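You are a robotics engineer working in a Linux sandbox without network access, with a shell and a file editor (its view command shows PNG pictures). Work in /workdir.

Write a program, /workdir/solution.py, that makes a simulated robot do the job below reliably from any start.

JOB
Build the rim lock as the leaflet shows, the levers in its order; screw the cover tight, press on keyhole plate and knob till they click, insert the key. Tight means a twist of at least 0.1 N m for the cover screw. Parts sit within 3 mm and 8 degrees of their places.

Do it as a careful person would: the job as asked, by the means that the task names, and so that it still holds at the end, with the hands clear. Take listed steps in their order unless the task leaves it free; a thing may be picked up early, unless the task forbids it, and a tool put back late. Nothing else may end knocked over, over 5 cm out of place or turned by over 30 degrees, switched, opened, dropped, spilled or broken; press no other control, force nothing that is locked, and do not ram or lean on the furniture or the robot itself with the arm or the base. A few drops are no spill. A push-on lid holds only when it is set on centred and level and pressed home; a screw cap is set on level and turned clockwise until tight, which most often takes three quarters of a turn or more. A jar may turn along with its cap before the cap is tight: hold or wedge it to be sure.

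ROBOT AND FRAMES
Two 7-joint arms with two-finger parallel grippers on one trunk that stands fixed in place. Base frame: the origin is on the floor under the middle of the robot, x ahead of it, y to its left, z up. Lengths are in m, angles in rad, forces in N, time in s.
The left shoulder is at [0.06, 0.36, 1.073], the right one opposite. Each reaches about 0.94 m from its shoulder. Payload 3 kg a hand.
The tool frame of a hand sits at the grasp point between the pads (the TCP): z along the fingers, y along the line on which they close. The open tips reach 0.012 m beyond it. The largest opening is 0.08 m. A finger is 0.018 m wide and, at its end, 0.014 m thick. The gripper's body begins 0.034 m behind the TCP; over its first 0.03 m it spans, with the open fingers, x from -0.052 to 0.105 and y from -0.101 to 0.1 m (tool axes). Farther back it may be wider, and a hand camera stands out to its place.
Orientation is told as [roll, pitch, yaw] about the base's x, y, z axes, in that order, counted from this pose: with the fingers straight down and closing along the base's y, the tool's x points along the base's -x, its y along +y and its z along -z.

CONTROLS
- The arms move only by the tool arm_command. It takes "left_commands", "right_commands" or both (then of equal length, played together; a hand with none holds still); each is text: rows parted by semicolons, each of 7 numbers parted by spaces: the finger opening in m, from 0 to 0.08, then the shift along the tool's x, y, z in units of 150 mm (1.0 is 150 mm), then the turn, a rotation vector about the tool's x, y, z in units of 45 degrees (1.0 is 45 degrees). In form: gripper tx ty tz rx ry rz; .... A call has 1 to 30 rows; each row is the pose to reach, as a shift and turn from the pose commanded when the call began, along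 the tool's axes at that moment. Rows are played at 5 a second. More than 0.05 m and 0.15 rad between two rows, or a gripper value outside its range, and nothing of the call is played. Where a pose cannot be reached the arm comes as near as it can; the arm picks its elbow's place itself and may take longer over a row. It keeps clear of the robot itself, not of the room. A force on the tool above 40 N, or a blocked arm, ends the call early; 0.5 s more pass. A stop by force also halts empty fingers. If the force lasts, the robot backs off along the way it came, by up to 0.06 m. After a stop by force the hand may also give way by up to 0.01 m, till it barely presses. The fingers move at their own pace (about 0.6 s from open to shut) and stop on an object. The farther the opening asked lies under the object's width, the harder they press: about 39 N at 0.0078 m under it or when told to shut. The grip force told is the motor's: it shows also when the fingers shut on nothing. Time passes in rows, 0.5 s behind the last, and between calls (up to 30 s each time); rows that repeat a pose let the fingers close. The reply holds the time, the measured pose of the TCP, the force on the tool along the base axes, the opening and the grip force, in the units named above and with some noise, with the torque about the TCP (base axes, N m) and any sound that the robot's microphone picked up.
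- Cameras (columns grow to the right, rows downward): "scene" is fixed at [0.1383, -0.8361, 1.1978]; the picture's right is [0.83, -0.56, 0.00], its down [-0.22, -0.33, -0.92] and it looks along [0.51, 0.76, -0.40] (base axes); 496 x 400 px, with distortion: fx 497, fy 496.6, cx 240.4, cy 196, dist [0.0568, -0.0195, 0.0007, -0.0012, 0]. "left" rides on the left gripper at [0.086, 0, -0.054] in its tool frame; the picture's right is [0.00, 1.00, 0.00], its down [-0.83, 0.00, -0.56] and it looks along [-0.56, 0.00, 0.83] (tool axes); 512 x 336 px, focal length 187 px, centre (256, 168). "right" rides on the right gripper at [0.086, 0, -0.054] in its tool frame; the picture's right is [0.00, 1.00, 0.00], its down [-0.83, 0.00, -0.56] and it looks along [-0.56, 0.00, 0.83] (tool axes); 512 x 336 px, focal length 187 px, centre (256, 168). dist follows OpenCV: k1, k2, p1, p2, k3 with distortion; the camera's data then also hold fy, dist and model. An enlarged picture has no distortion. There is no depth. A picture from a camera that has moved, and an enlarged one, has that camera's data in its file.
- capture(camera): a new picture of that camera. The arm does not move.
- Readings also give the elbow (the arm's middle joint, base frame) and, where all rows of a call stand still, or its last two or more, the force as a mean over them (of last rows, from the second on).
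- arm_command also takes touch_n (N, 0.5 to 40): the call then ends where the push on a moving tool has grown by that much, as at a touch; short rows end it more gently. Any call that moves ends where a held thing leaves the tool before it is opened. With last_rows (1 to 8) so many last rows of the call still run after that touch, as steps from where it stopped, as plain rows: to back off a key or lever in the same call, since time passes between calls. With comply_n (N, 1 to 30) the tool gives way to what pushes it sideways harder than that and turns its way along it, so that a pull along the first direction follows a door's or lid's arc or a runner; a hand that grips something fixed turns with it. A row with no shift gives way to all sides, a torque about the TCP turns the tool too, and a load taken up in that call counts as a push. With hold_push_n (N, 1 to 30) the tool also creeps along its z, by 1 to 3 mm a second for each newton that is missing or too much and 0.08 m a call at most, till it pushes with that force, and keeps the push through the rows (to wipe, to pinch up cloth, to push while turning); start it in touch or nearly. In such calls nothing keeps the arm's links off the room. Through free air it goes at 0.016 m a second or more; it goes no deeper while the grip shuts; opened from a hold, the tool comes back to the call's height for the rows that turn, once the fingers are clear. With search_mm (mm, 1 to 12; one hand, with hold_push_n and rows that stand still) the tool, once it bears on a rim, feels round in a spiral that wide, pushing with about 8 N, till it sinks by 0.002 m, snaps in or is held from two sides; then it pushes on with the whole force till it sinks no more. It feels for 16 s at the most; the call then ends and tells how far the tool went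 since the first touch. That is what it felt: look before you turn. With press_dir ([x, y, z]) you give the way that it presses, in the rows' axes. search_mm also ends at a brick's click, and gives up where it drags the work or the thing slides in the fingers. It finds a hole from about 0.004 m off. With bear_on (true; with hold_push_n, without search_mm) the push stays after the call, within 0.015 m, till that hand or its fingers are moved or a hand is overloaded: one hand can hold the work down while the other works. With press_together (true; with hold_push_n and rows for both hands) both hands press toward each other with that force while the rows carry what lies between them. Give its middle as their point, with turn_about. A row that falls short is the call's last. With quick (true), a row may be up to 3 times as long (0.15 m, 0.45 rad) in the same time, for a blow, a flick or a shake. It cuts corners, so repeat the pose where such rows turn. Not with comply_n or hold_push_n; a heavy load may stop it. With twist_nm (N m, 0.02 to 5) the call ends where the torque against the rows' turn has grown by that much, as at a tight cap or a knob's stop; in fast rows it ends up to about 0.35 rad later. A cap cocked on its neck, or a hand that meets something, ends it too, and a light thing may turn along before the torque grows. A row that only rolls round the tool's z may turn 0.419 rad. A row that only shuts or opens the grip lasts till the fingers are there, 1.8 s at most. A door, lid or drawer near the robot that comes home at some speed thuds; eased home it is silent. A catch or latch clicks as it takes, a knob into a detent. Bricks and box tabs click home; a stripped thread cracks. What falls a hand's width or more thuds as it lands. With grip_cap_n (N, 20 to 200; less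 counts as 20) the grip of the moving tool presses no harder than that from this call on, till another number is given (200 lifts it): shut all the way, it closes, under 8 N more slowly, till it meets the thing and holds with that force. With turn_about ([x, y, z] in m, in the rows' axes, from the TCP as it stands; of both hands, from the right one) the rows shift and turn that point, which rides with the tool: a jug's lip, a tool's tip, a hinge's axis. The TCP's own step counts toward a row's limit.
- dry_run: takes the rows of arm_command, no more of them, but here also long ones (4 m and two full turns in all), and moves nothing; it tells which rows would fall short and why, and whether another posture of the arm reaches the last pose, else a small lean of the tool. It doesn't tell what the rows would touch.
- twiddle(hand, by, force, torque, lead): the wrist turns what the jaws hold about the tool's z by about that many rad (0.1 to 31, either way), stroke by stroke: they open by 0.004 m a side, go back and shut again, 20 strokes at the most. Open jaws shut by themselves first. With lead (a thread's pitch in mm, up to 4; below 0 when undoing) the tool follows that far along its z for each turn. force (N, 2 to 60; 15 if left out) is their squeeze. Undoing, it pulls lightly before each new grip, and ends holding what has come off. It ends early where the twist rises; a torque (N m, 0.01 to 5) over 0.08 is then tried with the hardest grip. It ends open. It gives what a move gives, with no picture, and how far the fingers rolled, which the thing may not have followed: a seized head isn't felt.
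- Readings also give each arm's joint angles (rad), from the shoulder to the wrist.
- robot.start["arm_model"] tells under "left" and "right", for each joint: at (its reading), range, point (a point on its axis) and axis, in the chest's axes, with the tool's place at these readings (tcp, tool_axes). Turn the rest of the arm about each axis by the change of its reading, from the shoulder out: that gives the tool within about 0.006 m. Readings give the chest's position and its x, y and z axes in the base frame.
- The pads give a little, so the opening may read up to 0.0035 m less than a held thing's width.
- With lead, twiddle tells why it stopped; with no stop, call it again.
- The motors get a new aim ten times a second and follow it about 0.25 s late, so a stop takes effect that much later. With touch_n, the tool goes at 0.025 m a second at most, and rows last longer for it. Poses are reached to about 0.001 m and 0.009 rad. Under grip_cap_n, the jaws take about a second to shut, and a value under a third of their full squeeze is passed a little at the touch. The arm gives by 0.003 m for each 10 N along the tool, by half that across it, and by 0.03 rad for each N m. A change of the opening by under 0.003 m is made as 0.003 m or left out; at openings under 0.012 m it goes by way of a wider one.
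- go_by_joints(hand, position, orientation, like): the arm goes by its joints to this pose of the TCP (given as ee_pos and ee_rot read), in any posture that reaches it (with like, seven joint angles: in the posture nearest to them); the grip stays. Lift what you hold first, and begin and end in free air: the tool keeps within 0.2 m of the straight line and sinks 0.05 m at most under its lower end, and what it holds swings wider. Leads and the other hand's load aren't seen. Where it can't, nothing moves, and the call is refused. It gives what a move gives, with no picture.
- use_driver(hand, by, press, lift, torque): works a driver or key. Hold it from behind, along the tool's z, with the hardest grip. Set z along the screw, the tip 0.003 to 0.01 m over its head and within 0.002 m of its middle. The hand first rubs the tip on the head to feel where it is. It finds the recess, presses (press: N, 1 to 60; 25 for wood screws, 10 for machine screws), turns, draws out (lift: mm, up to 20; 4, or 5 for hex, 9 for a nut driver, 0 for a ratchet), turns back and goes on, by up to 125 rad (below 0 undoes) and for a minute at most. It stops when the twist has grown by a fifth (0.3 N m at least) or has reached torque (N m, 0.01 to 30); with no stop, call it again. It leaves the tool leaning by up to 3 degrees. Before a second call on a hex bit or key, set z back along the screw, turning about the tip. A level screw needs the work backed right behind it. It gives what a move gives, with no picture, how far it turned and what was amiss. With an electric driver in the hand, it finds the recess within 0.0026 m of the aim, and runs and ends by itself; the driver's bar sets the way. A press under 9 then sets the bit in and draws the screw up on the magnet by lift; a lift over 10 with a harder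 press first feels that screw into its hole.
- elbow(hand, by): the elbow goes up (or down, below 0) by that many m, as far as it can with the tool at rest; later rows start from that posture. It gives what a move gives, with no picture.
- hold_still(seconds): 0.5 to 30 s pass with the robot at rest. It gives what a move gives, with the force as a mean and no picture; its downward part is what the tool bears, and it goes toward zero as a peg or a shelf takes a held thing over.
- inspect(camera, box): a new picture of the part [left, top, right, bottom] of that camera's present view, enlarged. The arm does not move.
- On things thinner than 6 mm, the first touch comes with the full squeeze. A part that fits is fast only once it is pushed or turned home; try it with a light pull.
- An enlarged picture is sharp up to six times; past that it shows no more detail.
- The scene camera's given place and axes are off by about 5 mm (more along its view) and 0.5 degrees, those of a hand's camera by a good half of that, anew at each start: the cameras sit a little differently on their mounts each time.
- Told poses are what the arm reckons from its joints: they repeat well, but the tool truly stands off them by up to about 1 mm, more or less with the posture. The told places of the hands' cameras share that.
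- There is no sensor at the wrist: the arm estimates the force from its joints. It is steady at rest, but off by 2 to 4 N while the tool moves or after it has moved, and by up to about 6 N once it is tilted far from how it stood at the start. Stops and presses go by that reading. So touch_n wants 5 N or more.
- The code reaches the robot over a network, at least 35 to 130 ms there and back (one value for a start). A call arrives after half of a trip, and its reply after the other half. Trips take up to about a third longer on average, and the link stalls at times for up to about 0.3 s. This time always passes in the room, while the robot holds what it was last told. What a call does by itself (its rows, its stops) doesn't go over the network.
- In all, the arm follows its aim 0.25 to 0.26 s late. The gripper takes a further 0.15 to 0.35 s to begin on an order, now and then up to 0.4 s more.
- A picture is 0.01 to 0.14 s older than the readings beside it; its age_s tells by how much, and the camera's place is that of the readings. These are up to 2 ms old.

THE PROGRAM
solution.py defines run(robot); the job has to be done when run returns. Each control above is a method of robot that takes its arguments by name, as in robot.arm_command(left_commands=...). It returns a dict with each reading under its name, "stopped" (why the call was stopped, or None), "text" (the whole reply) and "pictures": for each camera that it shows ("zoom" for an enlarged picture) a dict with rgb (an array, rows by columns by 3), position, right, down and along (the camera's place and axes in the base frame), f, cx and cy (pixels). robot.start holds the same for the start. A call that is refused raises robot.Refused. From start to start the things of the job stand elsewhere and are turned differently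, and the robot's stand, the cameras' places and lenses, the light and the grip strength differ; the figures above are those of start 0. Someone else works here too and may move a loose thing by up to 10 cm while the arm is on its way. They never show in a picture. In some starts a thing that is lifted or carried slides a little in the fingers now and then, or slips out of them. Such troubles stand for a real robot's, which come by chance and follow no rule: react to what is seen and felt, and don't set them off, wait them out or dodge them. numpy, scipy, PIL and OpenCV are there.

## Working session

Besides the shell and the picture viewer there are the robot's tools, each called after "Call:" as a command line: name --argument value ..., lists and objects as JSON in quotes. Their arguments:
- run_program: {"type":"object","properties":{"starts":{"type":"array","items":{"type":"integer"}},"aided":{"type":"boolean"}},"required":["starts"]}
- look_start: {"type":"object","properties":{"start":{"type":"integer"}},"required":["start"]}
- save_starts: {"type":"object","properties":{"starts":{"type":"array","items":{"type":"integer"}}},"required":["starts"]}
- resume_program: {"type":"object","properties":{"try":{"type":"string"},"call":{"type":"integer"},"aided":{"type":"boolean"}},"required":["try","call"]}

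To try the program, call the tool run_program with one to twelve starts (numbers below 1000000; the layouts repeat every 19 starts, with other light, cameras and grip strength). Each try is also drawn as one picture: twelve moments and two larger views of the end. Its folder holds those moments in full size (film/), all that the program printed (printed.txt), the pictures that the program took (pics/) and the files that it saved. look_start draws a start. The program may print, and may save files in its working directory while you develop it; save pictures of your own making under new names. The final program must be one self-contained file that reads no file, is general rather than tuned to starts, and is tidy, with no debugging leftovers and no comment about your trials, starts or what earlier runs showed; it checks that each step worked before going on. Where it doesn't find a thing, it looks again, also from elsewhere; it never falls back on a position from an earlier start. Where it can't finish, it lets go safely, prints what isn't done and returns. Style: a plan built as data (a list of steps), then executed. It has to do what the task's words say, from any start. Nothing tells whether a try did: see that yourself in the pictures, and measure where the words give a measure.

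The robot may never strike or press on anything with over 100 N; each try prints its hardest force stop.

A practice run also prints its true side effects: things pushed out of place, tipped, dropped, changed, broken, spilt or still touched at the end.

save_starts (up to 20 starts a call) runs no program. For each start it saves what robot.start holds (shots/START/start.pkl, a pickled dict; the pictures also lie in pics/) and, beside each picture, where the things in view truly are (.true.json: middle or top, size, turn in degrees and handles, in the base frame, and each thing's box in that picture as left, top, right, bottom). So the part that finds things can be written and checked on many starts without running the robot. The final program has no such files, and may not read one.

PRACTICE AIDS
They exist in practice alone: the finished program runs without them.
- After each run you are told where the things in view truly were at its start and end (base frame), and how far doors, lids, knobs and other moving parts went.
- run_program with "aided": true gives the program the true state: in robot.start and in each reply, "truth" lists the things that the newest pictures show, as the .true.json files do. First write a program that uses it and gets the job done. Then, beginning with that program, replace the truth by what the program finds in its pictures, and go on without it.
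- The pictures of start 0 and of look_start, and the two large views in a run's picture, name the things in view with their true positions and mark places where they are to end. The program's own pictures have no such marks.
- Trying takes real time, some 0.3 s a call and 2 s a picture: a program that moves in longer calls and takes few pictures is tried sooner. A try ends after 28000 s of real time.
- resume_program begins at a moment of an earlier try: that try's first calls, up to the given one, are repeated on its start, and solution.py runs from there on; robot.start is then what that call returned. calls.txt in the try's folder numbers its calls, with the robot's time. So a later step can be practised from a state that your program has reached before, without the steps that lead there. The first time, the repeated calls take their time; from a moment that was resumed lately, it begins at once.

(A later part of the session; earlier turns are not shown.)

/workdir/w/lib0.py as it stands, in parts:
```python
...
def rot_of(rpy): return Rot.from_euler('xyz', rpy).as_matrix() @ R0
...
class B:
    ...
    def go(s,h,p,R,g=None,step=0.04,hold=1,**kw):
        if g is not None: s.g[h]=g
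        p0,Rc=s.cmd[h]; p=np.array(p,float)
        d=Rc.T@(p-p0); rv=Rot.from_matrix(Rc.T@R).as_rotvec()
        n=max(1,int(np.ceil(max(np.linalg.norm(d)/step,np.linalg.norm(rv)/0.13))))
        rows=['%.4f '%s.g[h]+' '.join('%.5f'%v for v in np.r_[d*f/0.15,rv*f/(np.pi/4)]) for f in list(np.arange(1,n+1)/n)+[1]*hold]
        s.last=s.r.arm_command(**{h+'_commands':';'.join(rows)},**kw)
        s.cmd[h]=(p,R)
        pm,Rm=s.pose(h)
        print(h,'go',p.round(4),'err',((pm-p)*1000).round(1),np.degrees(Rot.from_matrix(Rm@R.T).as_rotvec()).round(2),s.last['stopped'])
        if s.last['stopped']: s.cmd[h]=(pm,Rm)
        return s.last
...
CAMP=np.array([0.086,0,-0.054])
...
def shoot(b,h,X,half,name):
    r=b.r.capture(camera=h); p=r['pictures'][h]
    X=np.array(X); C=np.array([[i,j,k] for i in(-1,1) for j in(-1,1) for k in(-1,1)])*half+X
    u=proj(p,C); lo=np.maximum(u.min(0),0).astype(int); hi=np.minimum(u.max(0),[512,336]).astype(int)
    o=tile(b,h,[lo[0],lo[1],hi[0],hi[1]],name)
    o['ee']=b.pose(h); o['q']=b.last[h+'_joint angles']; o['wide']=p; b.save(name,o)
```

Call:
run_program --starts '[0]'

```text
start 0: the program ran to its end; ended at 76 s after 235 calls; force stops 1, the hardest at 40 N; side effects: none; picture: runs/004_start0/film.png
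truly, at the start (base frame, m): rim lock case middle [0.783, -0.074, 0.758], turned -69.0 degrees; dead bolt middle [0.858, 0.135, 0.75], turned -96.0 degrees; red lever middle [0.678, 0.149, 0.757], turned -101.0 degrees; yellow lever middle [0.755, 0.239, 0.757], turned -101.0 degrees; green lever middle [0.621, 0.16, 0.757], turned -101.0 degrees; blue lever middle [0.698, 0.251, 0.757], turned -101.0 degrees; white lever middle [0.735, 0.137, 0.757], turned -101.0 degrees; bevelled latch middle [0.845, 0.304, 0.749], turned -95.0 degrees; brass follower middle [0.657, 0.389, 0.75], turned -71.0 degrees; latch spring middle [0.83, -0.258, 0.759], turned -92.0 degrees; copper link middle [0.785, -0.282, 0.758], turned -92.0 degrees; snib slide middle [0.828, -0.314, 0.758], turned -92.0 degrees; black lock cover middle [0.698, -0.454, 0.746], turned -82.0 degrees; square spindle middle [0.664, -0.242, 0.773], turned -92.0 degrees; brass rose middle [0.646, 0.261, 0.752], turned -101.0 degrees; long door key middle [0.664, -0.315, 0.786], turned -92.0 degrees
truly, at the end (base frame, m): rim lock case middle [0.783, -0.074, 0.758], turned -69.0 degrees; dead bolt middle [0.858, 0.135, 0.75], turned -96.0 degrees; red lever middle [0.678, 0.149, 0.757], turned -101.0 degrees; yellow lever middle [0.755, 0.239, 0.757], turned -101.0 degrees; green lever middle [0.621, 0.16, 0.757], turned -101.0 degrees; blue lever middle [0.698, 0.251, 0.757], turned -101.0 degrees; white lever middle [0.735, 0.137, 0.757], turned -101.0 degrees; bevelled latch middle [0.845, 0.304, 0.749], turned -95.0 degrees; brass follower middle [0.657, 0.389, 0.75], turned -71.0 degrees; latch spring middle [0.83, -0.258, 0.759], turned -92.0 degrees; copper link middle [0.785, -0.282, 0.758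], turned -92.0 degrees; snib slide middle [0.828, -0.314, 0.758], turned -92.0 degrees; black lock cover middle [0.698, -0.454, 0.746], turned -82.0 degrees; square spindle middle [0.664, -0.242, 0.773], turned -92.0 degrees; brass rose middle [0.646, 0.261, 0.752], turned -101.0 degrees; long door key middle [0.664, -0.315, 0.786], turned -92.0 degrees
left go [0.55 0.35 1.05] err [-0.5  0.   0. ] [0. 0. 0.] None
right go [ 0.8448 -0.0503  0.881 ] err [-75.1 -55.5  36.2] [ 0.76 -3.85 -4.88] None
right go [ 0.8448 -0.0503  0.821 ] err [-71.1 -55.2  36.6] [ 0.8  -3.96 -4.88] None
right go [ 0.7793 -0.0754  0.854 ] err [-75.1 -50.2  32. ] [ 0.59 -3.91 -4.81] None
right go [ 0.7816 -0.0703  0.854 ] err [-75.  -49.9  32.4] [ 0.91 -3.93 -4.55] None
right go [ 0.7844 -0.0777  0.854 ] err [-77.5 -44.4  32.4] [ -3.58  -3.14 114.12] None
right go [ 0.869 -0.074  0.904] err [-162.1  -48.6  -17.6] [   4.95   -1.25 -134.7 ] None
right go [ 0.7861 -0.0714  0.854 ] err [-79.2 -51.2  32.4] [ 0.4  -3.99  5.23] None
right go [ 0.819 -0.074  0.904] err [-82.3 -49.   34.9] [ 0.57 -3.76  5.  ] None
right go [ 0.8636 -0.28    0.838 ] err [-59.5 -43.5  37. ] [ 0.46 -3.77  5.45] None
right go [ 0.7336 -0.28    0.868 ] err [-60.5 -54.9  27.9] [ 0.47 -3.82  5.45] None
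right go [ 0.7201 -0.324   0.844 ] err [-54.4 -55.7  27.4] [ 0.34 -3.89  5.15] None
right go [ 0.7712 -0.4467  0.876 ] err [-45.3 -51.1  29.7] [ 0.56 -3.74  5.44] None
right go [ 0.7712 -0.4467  0.816 ] err [-42.  -50.5  29.7] [ 0.56 -3.74  5.44] None
right go [ 0.55 -0.35  1.05] err [-65.1 -73.   14.5] [ 0.41 -3.88  5.39] None
left go [0.755  0.1875 0.83  ] err [-0.1 -0.3  0.3] [-0.13 -0.09  0.09] None
left go [0.6738 0.2355 0.823 ] err [ 0.1 -0.   0. ] [ 0.09 -0.13 -0.06] None
left go [0.9162 0.22   0.823 ] err [-102.     6.1   -0.2] [ -6.37  -5.06 -41.52] None
left go [0.816 0.22  0.796] err [-74.5  68.7 -12.2] [ -6.3   -5.06 -41.77] None
left go [0.743 0.389 0.816] err [ 55.7  76.2 -32.6] [ -6.3   -5.06 -41.77] None
left go [0.653 0.389 0.776] err [109.5 105.4 -19.9] [ -6.03  -5.47 -41.87] stopped in row 4 (left hand): the force on the tool passed its limit at 40 N (the readings are from after the stop); the commanded pose is now the measured one
```

```bash
cd /workdir; python3 - <<'E'
import re
s=open('w/lib0.py').read()
s=s.replace("        if s.last['stopped']: s.cmd[h]=(pm,Rm)","        if s.last['stopped'] or np.linalg.norm(pm-p)>0.003: s.cmd[h]=(pm,Rm); print(s.last['text'])")
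s+='''
SH={'left':np.array([0.06,0.36,1.073]),'right':np.array([0.06,-0.36,1.073])}
def stretch(h,p,R):
    v=SH[h]-p; a=-v@R[:,2]
    return np.hypot(np.sqrt(v@v-a*a)-0.088,a-0.207)
'''
open('w/lib0.py','w').write(s)
E
cat w/lib0.py > solution.py; cat >> solution.py <<'E'
def run(robot):
    b=B(robot)
    b.go('left',[0.55,0.35,1.05],rot_of([0,0,0]))
    b.go('right',[0.75,-0.10,0.85],rot_of([0,0,0]))
    r=robot.dry_run(right_commands=';'.join('0.08 %.4f 0 0 0 0 0'%(-i*0.01/0.15) for i in range(1,12))); print(r['text'])
    for x in [0.78,0.80,0.81,0.815,0.82,0.825,0.83]:
        b.go('right',[x,-0.10,0.85],rot_of([0,0,0]),hold=3); print(stretch('right',np.array([x,-0.1,0.85]),rot_of([0,0,0])), b.last['right_joint angles'], b.last['right_wrist_force'],b.last['t'])
E
```

```text
(no output)
```

Call:
run_program --starts '[0]'

```text
start 0: the program ran to its end; ended at 14 s after 10 calls; force stops 0; side effects: none; picture: runs/005_start0/film.png
truly, at the start (base frame, m): rim lock case middle [0.783, -0.074, 0.758], turned -69.0 degrees; dead bolt middle [0.858, 0.135, 0.75], turned -96.0 degrees; red lever middle [0.678, 0.149, 0.757], turned -101.0 degrees; yellow lever middle [0.755, 0.239, 0.757], turned -101.0 degrees; green lever middle [0.621, 0.16, 0.757], turned -101.0 degrees; blue lever middle [0.698, 0.251, 0.757], turned -101.0 degrees; white lever middle [0.735, 0.137, 0.757], turned -101.0 degrees; bevelled latch middle [0.845, 0.304, 0.749], turned -95.0 degrees; brass follower middle [0.657, 0.389, 0.75], turned -71.0 degrees; latch spring middle [0.83, -0.258, 0.759], turned -92.0 degrees; copper link middle [0.785, -0.282, 0.758], turned -92.0 degrees; snib slide middle [0.828, -0.314, 0.758], turned -92.0 degrees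; black lock cover middle [0.698, -0.454, 0.746], turned -82.0 degrees; square spindle middle [0.664, -0.242, 0.773], turned -92.0 degrees; brass rose middle [0.646, 0.261, 0.752], turned -101.0 degrees; long door key middle [0.664, -0.315, 0.786], turned -92.0 degrees
truly, at the end (base frame, m): rim lock case middle [0.783, -0.074, 0.758], turned -69.0 degrees; dead bolt middle [0.858, 0.135, 0.75], turned -96.0 degrees; red lever middle [0.678, 0.149, 0.757], turned -101.0 degrees; yellow lever middle [0.755, 0.239, 0.757], turned -101.0 degrees; green lever middle [0.621, 0.16, 0.757], turned -101.0 degrees; blue lever middle [0.698, 0.251, 0.757], turned -101.0 degrees; white lever middle [0.735, 0.137, 0.757], turned -101.0 degrees; bevelled latch middle [0.845, 0.304, 0.749], turned -95.0 degrees; brass follower middle [0.657, 0.389, 0.75], turned -71.0 degrees; latch spring middle [0.83, -0.258, 0.759], turned -92.0 degrees; copper link middle [0.785, -0.282, 0.758], turned -92.0 degrees; snib slide middle [0.828, -0.314, 0.758], turned -92.0 degrees; black lock cover middle [0.698, -0.454, 0.746], turned -82.0 degrees; square spindle middle [0.664, -0.242, 0.773], turned -92.0 degrees; brass rose middle [0.646, 0.261, 0.752], turned -101.0 degrees; long door key middle [0.664, -0.315, 0.786], turned -92.0 degrees
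left go [0.55 0.35 1.05] err [-0.5  0.   0. ] [0. 0. 0.] None
right go [ 0.75 -0.1   0.85] err [ 0.1  0.2 -0.6] [0. 0. 0.] None
right hand would fall short: row 8, 9, 10, 11 (row 8: the arm is stretched; short by 0.006 m and 0.0 rad; no clear posture reaches the last pose from here)
right go [ 0.78 -0.1   0.85] err [-0.7 -0.2 -0.3] [0. 0. 0.] None
0.6776952701388784 [0.265, 0.965, 0.126, 1.159, -0.12, 1.026, 0.4] [-0.5, 0.2, 1.4] 6.2
right go [ 0.8  -0.1   0.85] err [0.  0.2 0.1] [0. 0. 0.] None
0.6965306542285572 [0.271, 1.063, 0.122, 0.976, -0.119, 1.11, 0.382] [0.9, -1.4, -0.2] 7.6
right go [ 0.81 -0.1   0.85] err [-0.1  0.1  0. ] [0. 0. 0.] None
0.7059697190799605 [0.276, 1.129, 0.119, 0.855, -0.117, 1.162, 0.374] [-0.7, -0.6, -1.6] 8.9
right go [ 0.815 -0.1    0.85 ] err [-0.7 -0.2  0. ] [0. 0. 0.] None
0.7106943737088133 [0.278, 1.162, 0.117, 0.792, -0.115, 1.192, 0.368] [-0.1, 0.6, -0.4] 10.3
right go [ 0.82 -0.1   0.85] err [-0.1  0.1 -0.1] [0. 0. 0.] None
0.7154223627890847 [0.284, 1.225, 0.115, 0.677, -0.115, 1.243, 0.36] [-1.6, 0.2, 0.4] 11.6
right go [ 0.825 -0.1    0.85 ] err [-0.9 -0.1 -0.4] [0. 0. 0.] None
0.7201536277685392 [0.293, 1.312, 0.112, 0.517, -0.112, 1.314, 0.351] [0.0, 0.8, 0.4] 13.1
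right go [ 0.83 -0.1   0.85] err [-5.9 -0.1 -0.3] [0. 0. 0.] None
t: 13.9
left_ee_pos: [0.5502, 0.3499, 1.0499]
left_ee_rot: [0.0, 0.0, 0.0]
left_wrist_force: [0.0, -0.4, 0.6]
left_moment: [0.1, -0.13, 0.08]
left_gripper_width: 0.0801
left_grasp_force: 0.0
left_joint angles: [0.031, -0.147, -0.01, 2.295, -0.002, 0.993, 0.021]
left_elbow: [0.096, 0.3601, 1.3979]
right_ee_pos: [0.8241, -0.1001, 0.8497]
right_ee_rot: [0.0, 0.0, 0.0]
right_wrist_force: [0.0, 0.7, 0.4]
right_moment: [-0.18, -0.09, 0.0]
right_gripper_width: 0.0801
right_grasp_force: 0.1
right_joint angles: [0.293, 1.312, 0.112, 0.517, -0.112, 1.314, 0.351]
right_elbow: [0.3701, -0.2571, 1.074]
right hand out of reach, approached as far as the arm can: row 1 (row 1: the arm is stretched; short by 0.005 m and 0.0 rad)
right joints allow a turn about the tool's z of: [1.745, -4.014]
chest position: [0.0, -0.0001, 1.0729]
chest axes: [[1.0, 0.0, 0.0], [0.0, 1.0, 0.0], [0.0, 0.0, 1.0]]
0.7248881114186636 [0.293, 1.312, 0.112, 0.517, -0.112, 1.314, 0.351] [0.0, 0.7, 0.4] 13.9
```

```bash
cd /workdir; grep -v '^left_\|^chest' runs/005_start0/printed.txt | head -70
```

```text
left go [0.55 0.35 1.05] err [-0.5  0.   0. ] [0. 0. 0.] None
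right go [ 0.75 -0.1   0.85] err [ 0.1  0.2 -0.6] [0. 0. 0.] None
right hand would fall short: row 8, 9, 10, 11 (row 8: the arm is stretched; short by 0.006 m and 0.0 rad; no clear posture reaches the last pose from here)
right go [ 0.78 -0.1   0.85] err [-0.7 -0.2 -0.3] [0. 0. 0.] None
0.6776952701388784 [0.265, 0.965, 0.126, 1.159, -0.12, 1.026, 0.4] [-0.5, 0.2, 1.4] 6.2
right go [ 0.8  -0.1   0.85] err [0.  0.2 0.1] [0. 0. 0.] None
0.6965306542285572 [0.271, 1.063, 0.122, 0.976, -0.119, 1.11, 0.382] [0.9, -1.4, -0.2] 7.6
right go [ 0.81 -0.1   0.85] err [-0.1  0.1  0. ] [0. 0. 0.] None
0.7059697190799605 [0.276, 1.129, 0.119, 0.855, -0.117, 1.162, 0.374] [-0.7, -0.6, -1.6] 8.9
right go [ 0.815 -0.1    0.85 ] err [-0.7 -0.2  0. ] [0. 0. 0.] None
0.7106943737088133 [0.278, 1.162, 0.117, 0.792, -0.115, 1.192, 0.368] [-0.1, 0.6, -0.4] 10.3
right go [ 0.82 -0.1   0.85] err [-0.1  0.1 -0.1] [0. 0. 0.] None
0.7154223627890847 [0.284, 1.225, 0.115, 0.677, -0.115, 1.243, 0.36] [-1.6, 0.2, 0.4] 11.6
right go [ 0.825 -0.1    0.85 ] err [-0.9 -0.1 -0.4] [0. 0. 0.] None
0.7201536277685392 [0.293, 1.312, 0.112, 0.517, -0.112, 1.314, 0.351] [0.0, 0.8, 0.4] 13.1
right go [ 0.83 -0.1   0.85] err [-5.9 -0.1 -0.3] [0. 0. 0.] None
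t: 13.9
right_ee_pos: [0.8241, -0.1001, 0.8497]
right_ee_rot: [0.0, 0.0, 0.0]
right_wrist_force: [0.0, 0.7, 0.4]
right_moment: [-0.18, -0.09, 0.0]
right_gripper_width: 0.0801
right_grasp_force: 0.1
right_joint angles: [0.293, 1.312, 0.112, 0.517, -0.112, 1.314, 0.351]
right_elbow: [0.3701, -0.2571, 1.074]
right hand out of reach, approached as far as the arm can: row 1 (row 1: the arm is stretched; short by 0.005 m and 0.0 rad)
right joints allow a turn about the tool's z of: [1.745, -4.014]
0.7248881114186636 [0.293, 1.312, 0.112, 0.517, -0.112, 1.314, 0.351] [0.0, 0.7, 0.4] 13.9
```

```bash
cd /workdir; cat >> w/lib0.py <<'E'
def view(b,h,cam,rpy):
    R=rot_of(rpy); cam=np.array(cam)
    for k in range(40):
        p=cam-R@CAMP
        if stretch(h,p,R)<0.708: break
        o=p-SH[h]; ax=np.cross([0,0,-1],o); ax/=np.linalg.norm(ax)
        R=Rot.from_rotvec(ax*0.03).as_matrix()@R
    print('lean',k*0.03)
    b.go(h,p,R,hold=3)
E
cat w/lib0.py > solution.py; cat >> solution.py <<'E'
def run(robot):
    b=B(robot)
    b.go('left',[0.55,0.35,1.05],rot_of([0,0,0]))
    c=np.array([0.783,-0.074,0.758]); a=np.radians(21)
    view(b,'right',c+[0,0,0.2],[0,0,0])
    for i,(a,d) in enumerate([(21,0.03),(21,0.11),(-69,0.09),(111,0.09),(180,0.06)]):
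        a=np.radians(a)
        if i==3: view(b,'right',c+[0,0,0.2],[0,0,0])
        view(b,'right',c+[-d*np.cos(a),-d*np.sin(a),0.13],[0,0,a]); shoot(b,'right',c,[0.075,0.09,0.01],f'case_{i}')
    view(b,'right',c+[-0.05,0,0.2],[0,0,1.5])
    view(b,'right',c+[-0.05,0,0.2],[0,0,0])
    c=np.array([0.79,-0.28,0.758]);
    view(b,'right',c+[-0.03,0,0.13],[0,0,0]); shoot(b,'right',c,[0.06,0.06,0.01],'rackB_top')
    c=np.array([0.66,-0.28,0.758]);
    view(b,'right',c+[0,0,0.18],[0,0.2,0]); shoot(b,'right',c,[0.09,0.06,0.01],'rackA_top')
    c=np.array([0.72,-0.28,0.768]);
    view(b,'right',c+[0,-0.14,0.14],[0,0,1.57]);view(b,'right',c+[0,-0.14,0.11],[0,0,1.57]); shoot(b,'right',c,[0.14,0.06,0.03],'rack_side')
    c=np.array([0.698,-0.454,0.746]);
    view(b,'right',c+[0,0,0.2],[0,0.2,0.1]);view(b,'right',c+[0,0,0.14],[0,0.2,0.1]); shoot(b,'right',c,[0.07,0.09,0.01],'cover_top')
    b.go('right',[0.55,-0.35,1.05],rot_of([0,0,0]))
    c=np.array([0.69,0.2,0.757]);
    view(b,'left',c+[0,0,0.15],[0,0.3,-0.19]); shoot(b,'left',c,[0.09,0.11,0.01],'tray_top')
    view(b,'left',c+[0,0.12,0.12],[0,0,-1.76]); shoot(b,'left',c,[0.09,0.11,0.01],'tray_side')
    c=np.array([0.85,0.22,0.75]);
    view(b,'left',c+[-0.06,0,0.13],[0,0,0]); shoot(b,'left',c,[0.03,0.15,0.01],'bolts_top')
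    view(b,'left',c+[-0.16,0,0.1],[0,-0.1,0]); shoot(b,'left',c,[0.03,0.15,0.01],'bolts_side')
    c=np.array([0.657,0.389,0.75]);
    view(b,'left',c+[0,0,0.10],[0,0,0]); shoot(b,'left',c,[0.02,0.02,0.01],'fol_top')
    view(b,'left',c+[-0.09,0,0.09],[0,0,0]); shoot(b,'left',c,[0.02,0.02,0.01],'fol_side')
E
```

```text
(no output)
```

Call:
run_program --starts '[0]'

```text
start 0: the program ran to its end; ended at 100 s after 276 calls; force stops 0; side effects: none; picture: runs/006_start0/film.png
truly, at the start (base frame, m): rim lock case middle [0.783, -0.074, 0.758], turned -69.0 degrees; dead bolt middle [0.858, 0.135, 0.75], turned -96.0 degrees; red lever middle [0.678, 0.149, 0.757], turned -101.0 degrees; yellow lever middle [0.755, 0.239, 0.757], turned -101.0 degrees; green lever middle [0.621, 0.16, 0.757], turned -101.0 degrees; blue lever middle [0.698, 0.251, 0.757], turned -101.0 degrees; white lever middle [0.735, 0.137, 0.757], turned -101.0 degrees; bevelled latch middle [0.845, 0.304, 0.749], turned -95.0 degrees; brass follower middle [0.657, 0.389, 0.75], turned -71.0 degrees; latch spring middle [0.83, -0.258, 0.759], turned -92.0 degrees; copper link middle [0.785, -0.282, 0.758], turned -92.0 degrees; snib slide middle [0.828, -0.314, 0.758], turned -92.0 degrees; black lock cover middle [0.698, -0.454, 0.746], turned -82.0 degrees; square spindle middle [0.664, -0.242, 0.773], turned -92.0 degrees; brass rose middle [0.646, 0.261, 0.752], turned -101.0 degrees; long door key middle [0.664, -0.315, 0.786], turned -92.0 degrees
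truly, at the end (base frame, m): rim lock case middle [0.783, -0.074, 0.758], turned -69.0 degrees; dead bolt middle [0.858, 0.135, 0.75], turned -96.0 degrees; red lever middle [0.678, 0.149, 0.757], turned -101.0 degrees; yellow lever middle [0.755, 0.239, 0.757], turned -101.0 degrees; green lever middle [0.621, 0.16, 0.757], turned -101.0 degrees; blue lever middle [0.698, 0.251, 0.757], turned -101.0 degrees; white lever middle [0.735, 0.137, 0.757], turned -101.0 degrees; bevelled latch middle [0.845, 0.304, 0.749], turned -95.0 degrees; brass follower middle [0.657, 0.389, 0.75], turned -71.0 degrees; latch spring middle [0.83, -0.258, 0.759], turned -92.0 degrees; copper link middle [0.785, -0.282, 0.758], turned -92.0 degrees; snib slide middle [0.828, -0.314, 0.758], turned -92.0 degrees; black lock cover middle [0.698, -0.454, 0.746], turned -82.0 degrees; square spindle middle [0.664, -0.242, 0.773], turned -92.0 degrees; brass rose middle [0.646, 0.261, 0.752], turned -101.0 degrees; long door key middle [0.664, -0.315, 0.786], turned -92.0 degrees
left go [0.55 0.35 1.05] err [-0.5  0.   0. ] [0. 0. 0.] None
lean 0.44999999999999996
right go [ 0.8835 -0.0689  0.9446] err [-0.   0.4 -0.8] [ 0.08  0.2  -0.01] None
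lean 0.27
right go [ 0.8458 -0.0498  0.8589] err [ 0.4 -0.  -0.5] [ 0.04 -0.35 -0.09] None
lean 0.0
right go [ 0.7606 -0.0826  0.834 ] err [-0.6 -0.2 -0.1] [-0.15  0.07  0.08] None
lean 0.0
right go [ 0.7816 -0.0703  0.834 ] err [-0.2  0.1  0.2] [0.23 0.03 0.02] None
lean 0.44999999999999996
right go [ 0.8835 -0.0689  0.9446] err [-0.1  0.1 -0.2] [ 0.12  0.03 -0.16] None
lean 0.0
right go [ 0.7844 -0.0777  0.834 ] err [ 0.2  0.  -0.3] [-0.12 -0.17 -0.08] None
lean 0.0
right go [ 0.757 -0.074  0.834] err [-0.1  0.3  0. ] [ 0.   -0.11  0.09] None
lean 0.0
right go [0.7391 0.0118 0.904 ] err [ 0.   0.1 -0.2] [ 0.01  0.11 -0.06] None
lean 0.12
right go [ 0.8245 -0.0719  0.914 ] err [-0.3  0.1 -0.6] [ 0.09 -0.16  0.15] None
lean 0.0
right go [ 0.846 -0.28   0.834] err [-0.3 -0.2  0.2] [ 0.   -0.34  0.17] None
lean 0.0
right go [ 0.7336 -0.28    0.868 ] err [-0.5  0.2 -0.1] [ 0.   -0.17  0.23] None
lean 0.0
right go [ 0.7201 -0.334   0.854 ] err [ 0.   0.3 -0.1] [0.   0.17 0.06] None
lean 0.0
right go [ 0.7201 -0.334   0.824 ] err [ 0.3  0.2 -0.3] [0.   0.11 0.06] None
lean 0.0
right go [ 0.7712 -0.4467  0.876 ] err [-0.4 -0.1 -0.7] [-0.13  0.16  0.02] None
lean 0.0
right go [ 0.7712 -0.4467  0.816 ] err [0.  0.2 0. ] [-0.13  0.16  0.02] None
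right go [ 0.55 -0.35  1.05] err [-0.6  0.4 -0.7] [ 0.   -0.11  0.  ] None
lean 0.0
left go [0.755  0.1875 0.83  ] err [-0.1  0.   0. ] [ 0.11 -0.02  0.02] None
lean 0.0
left go [0.6738 0.2355 0.823 ] err [ 0.1 -0.1 -0.1] [0.   0.   0.17] None
lean 0.24
left go [0.8863 0.2182 0.8477] err [-0.3 -0.5  0.1] [-0.26  0.14 -0.17] None
lean 0.0
left go [0.781  0.22   0.8049] err [0.  0.1 0.2] [-0.   -0.06 -0.17] None
lean 0.0
left go [0.743 0.389 0.796] err [-0.1 -0.1  0.5] [-0.   -0.23 -0.23] None
lean 0.0
left go [0.653 0.389 0.786] err [ 0.2  0.4 -0.1] [-0.   -0.11 -0.23] None
```

View /workdir/runs/006_start0/case_1.png

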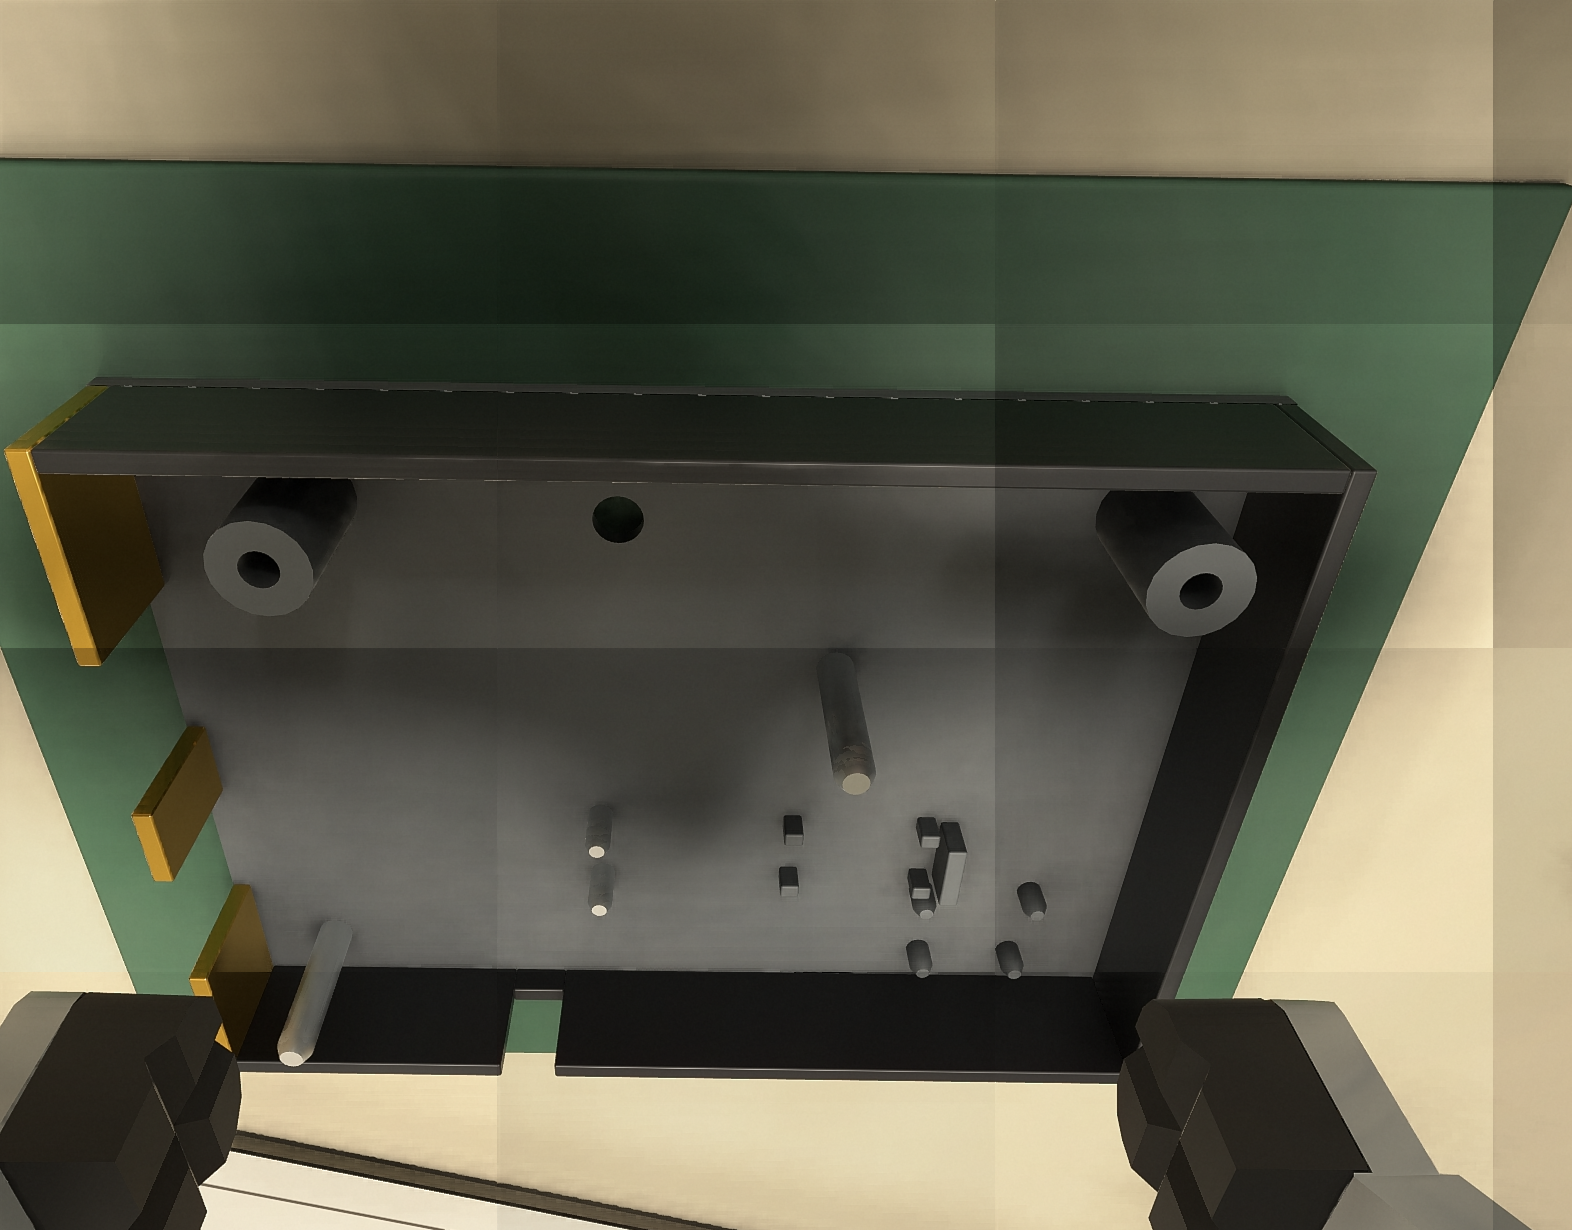

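View /workdir/runs/006_start0/rack_side.png

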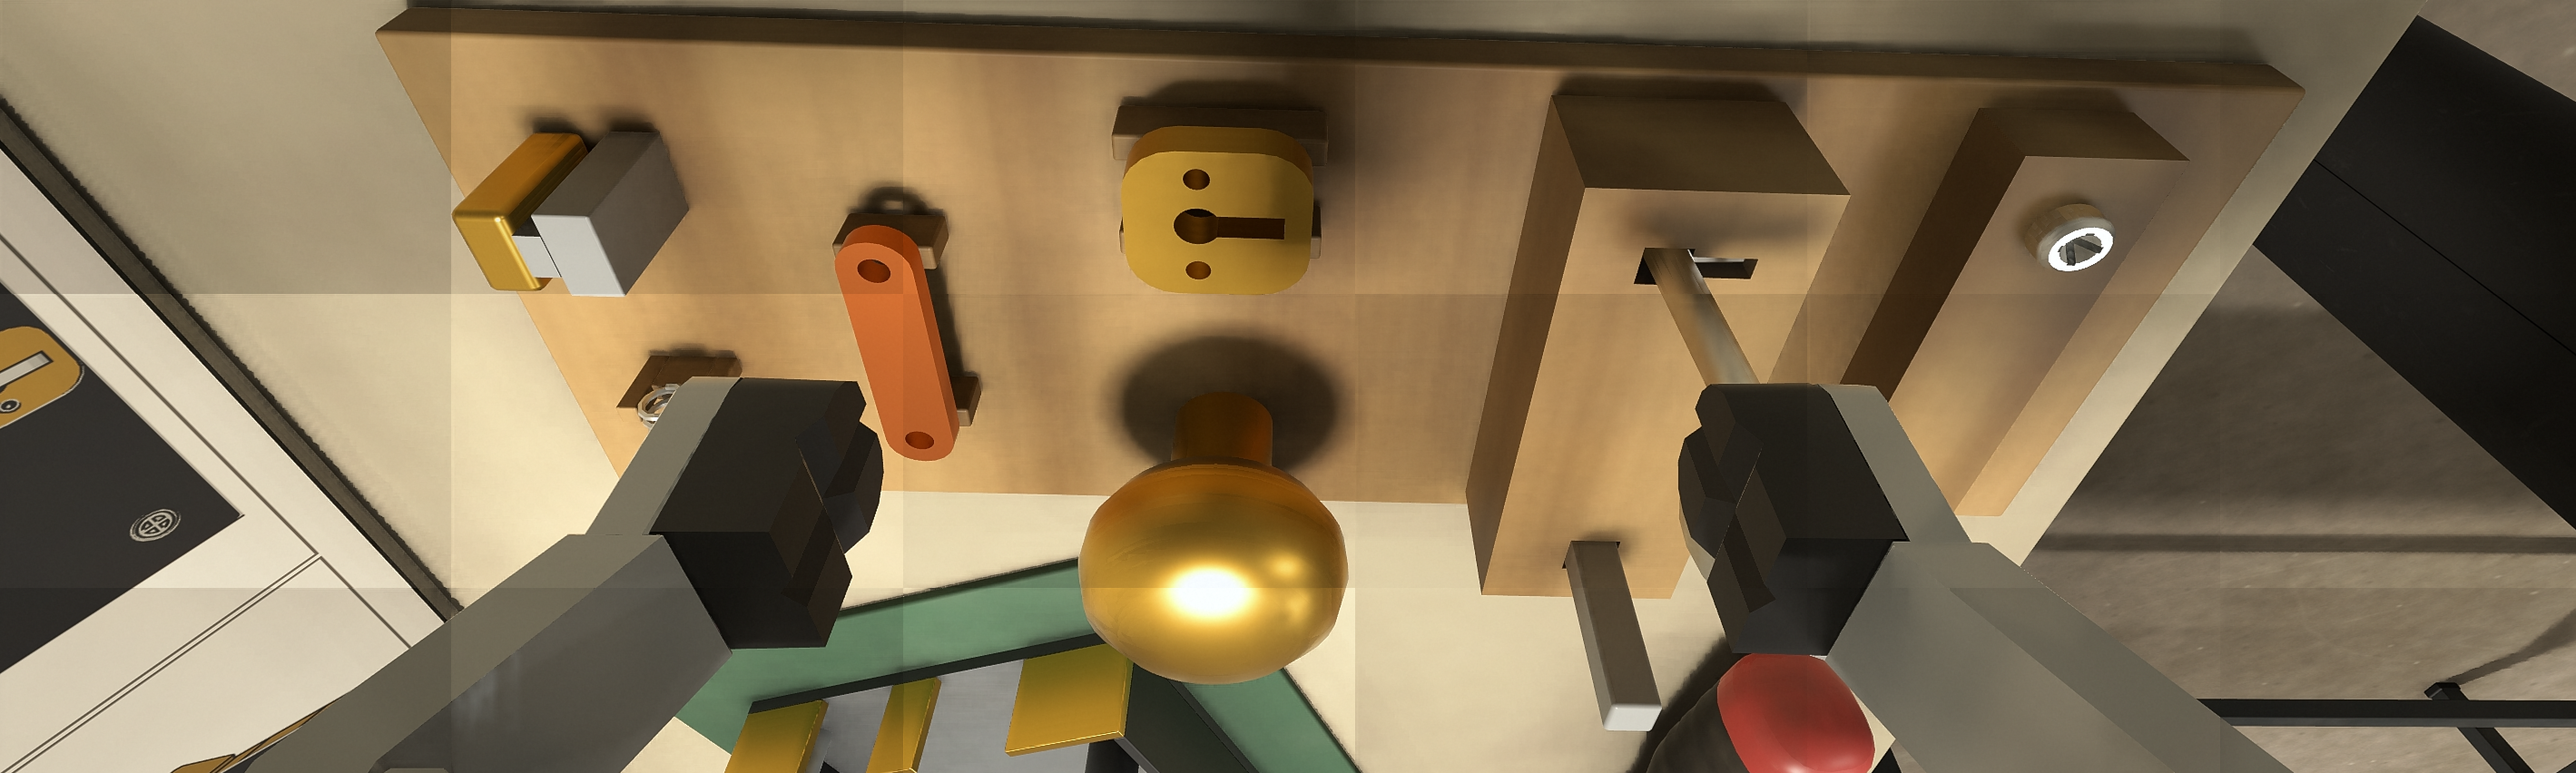

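View /workdir/runs/006_start0/tray_top.png

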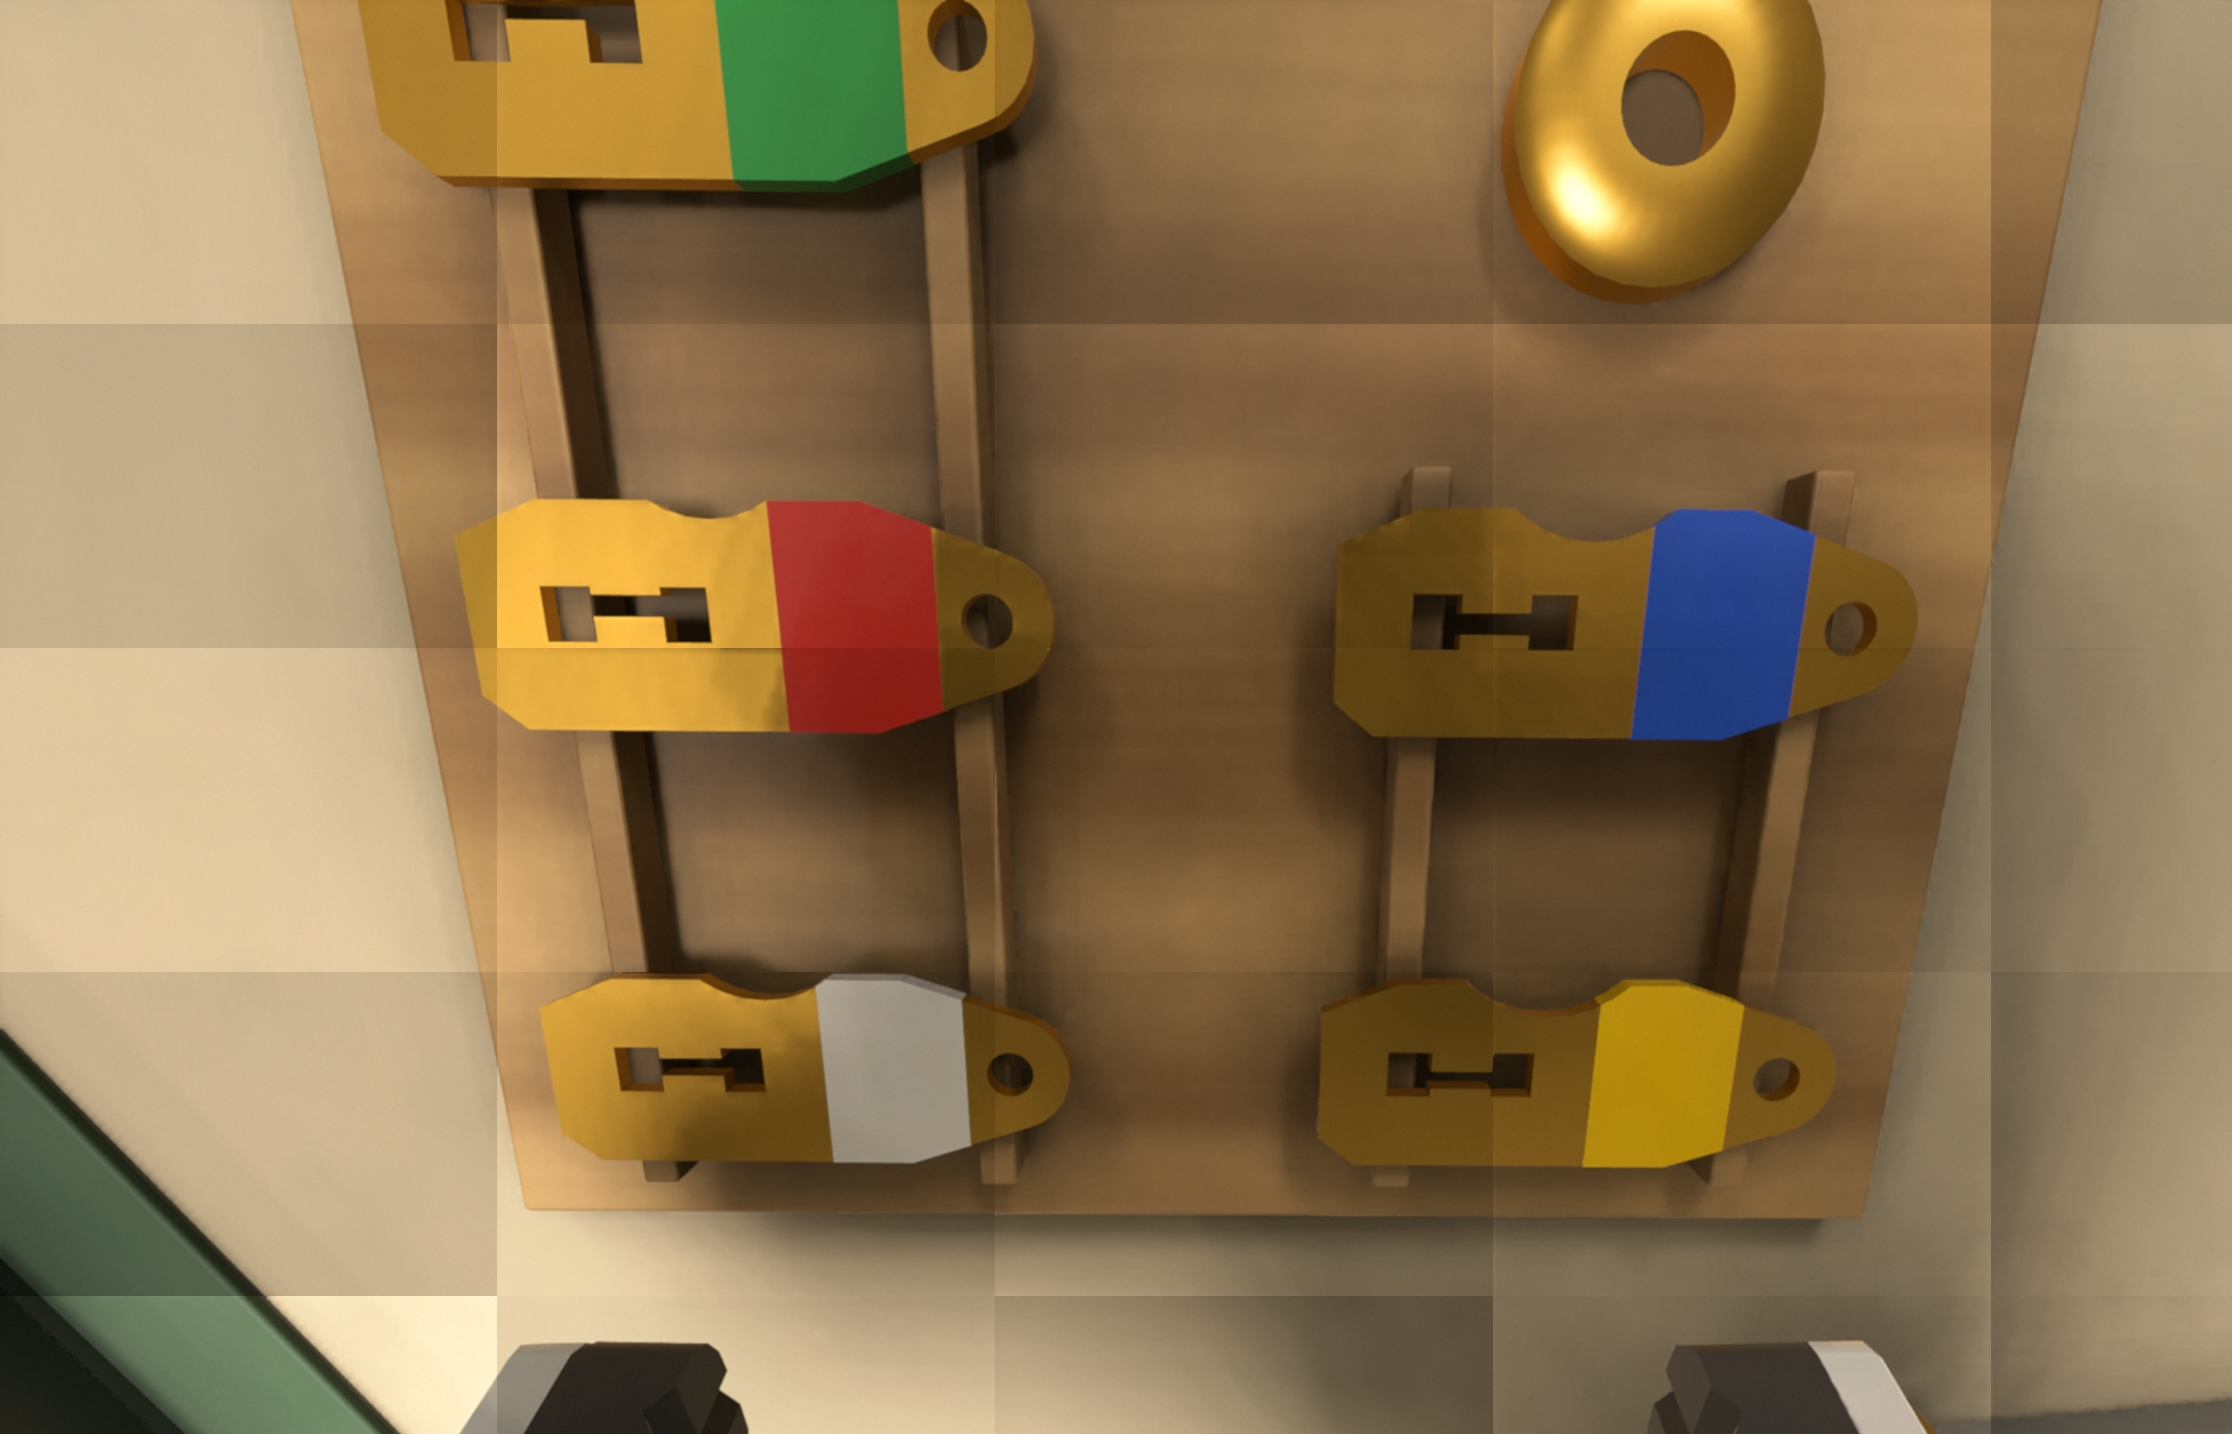

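```bash
cd /workdir; python3 -c "
import cv2,numpy as np
d='runs/006_start0/'
L=[cv2.imread(d+n+'.png') for n in ['bolts_top','bolts_side','fol_top','fol_side','rackB_top','rackA_top','cover_top']]
print([i.shape for i in L])
def pad(L,ax):
    m=max(i.shape[1-ax] for i in L)
    return np.concatenate([np.pad(i,[(0,m-i.shape[0]) if ax==1 else (0,0),(0,m-i.shape[1]) if ax==0 else (0,0),(0,0)]) for i in L],ax)
cv2.imwrite('w/v.png',pad([L[0],L[1],pad(L[2:4],1)],0))
cv2.imwrite('w/v2.png',pad([L[4],L[5]],1))
"
```

```text
[(612, 3024, 3), (324, 2208, 3), (564, 714, 3), (390, 426, 3), (1062, 1644, 3), (1110, 1110, 3), (1176, 2148, 3)]
```

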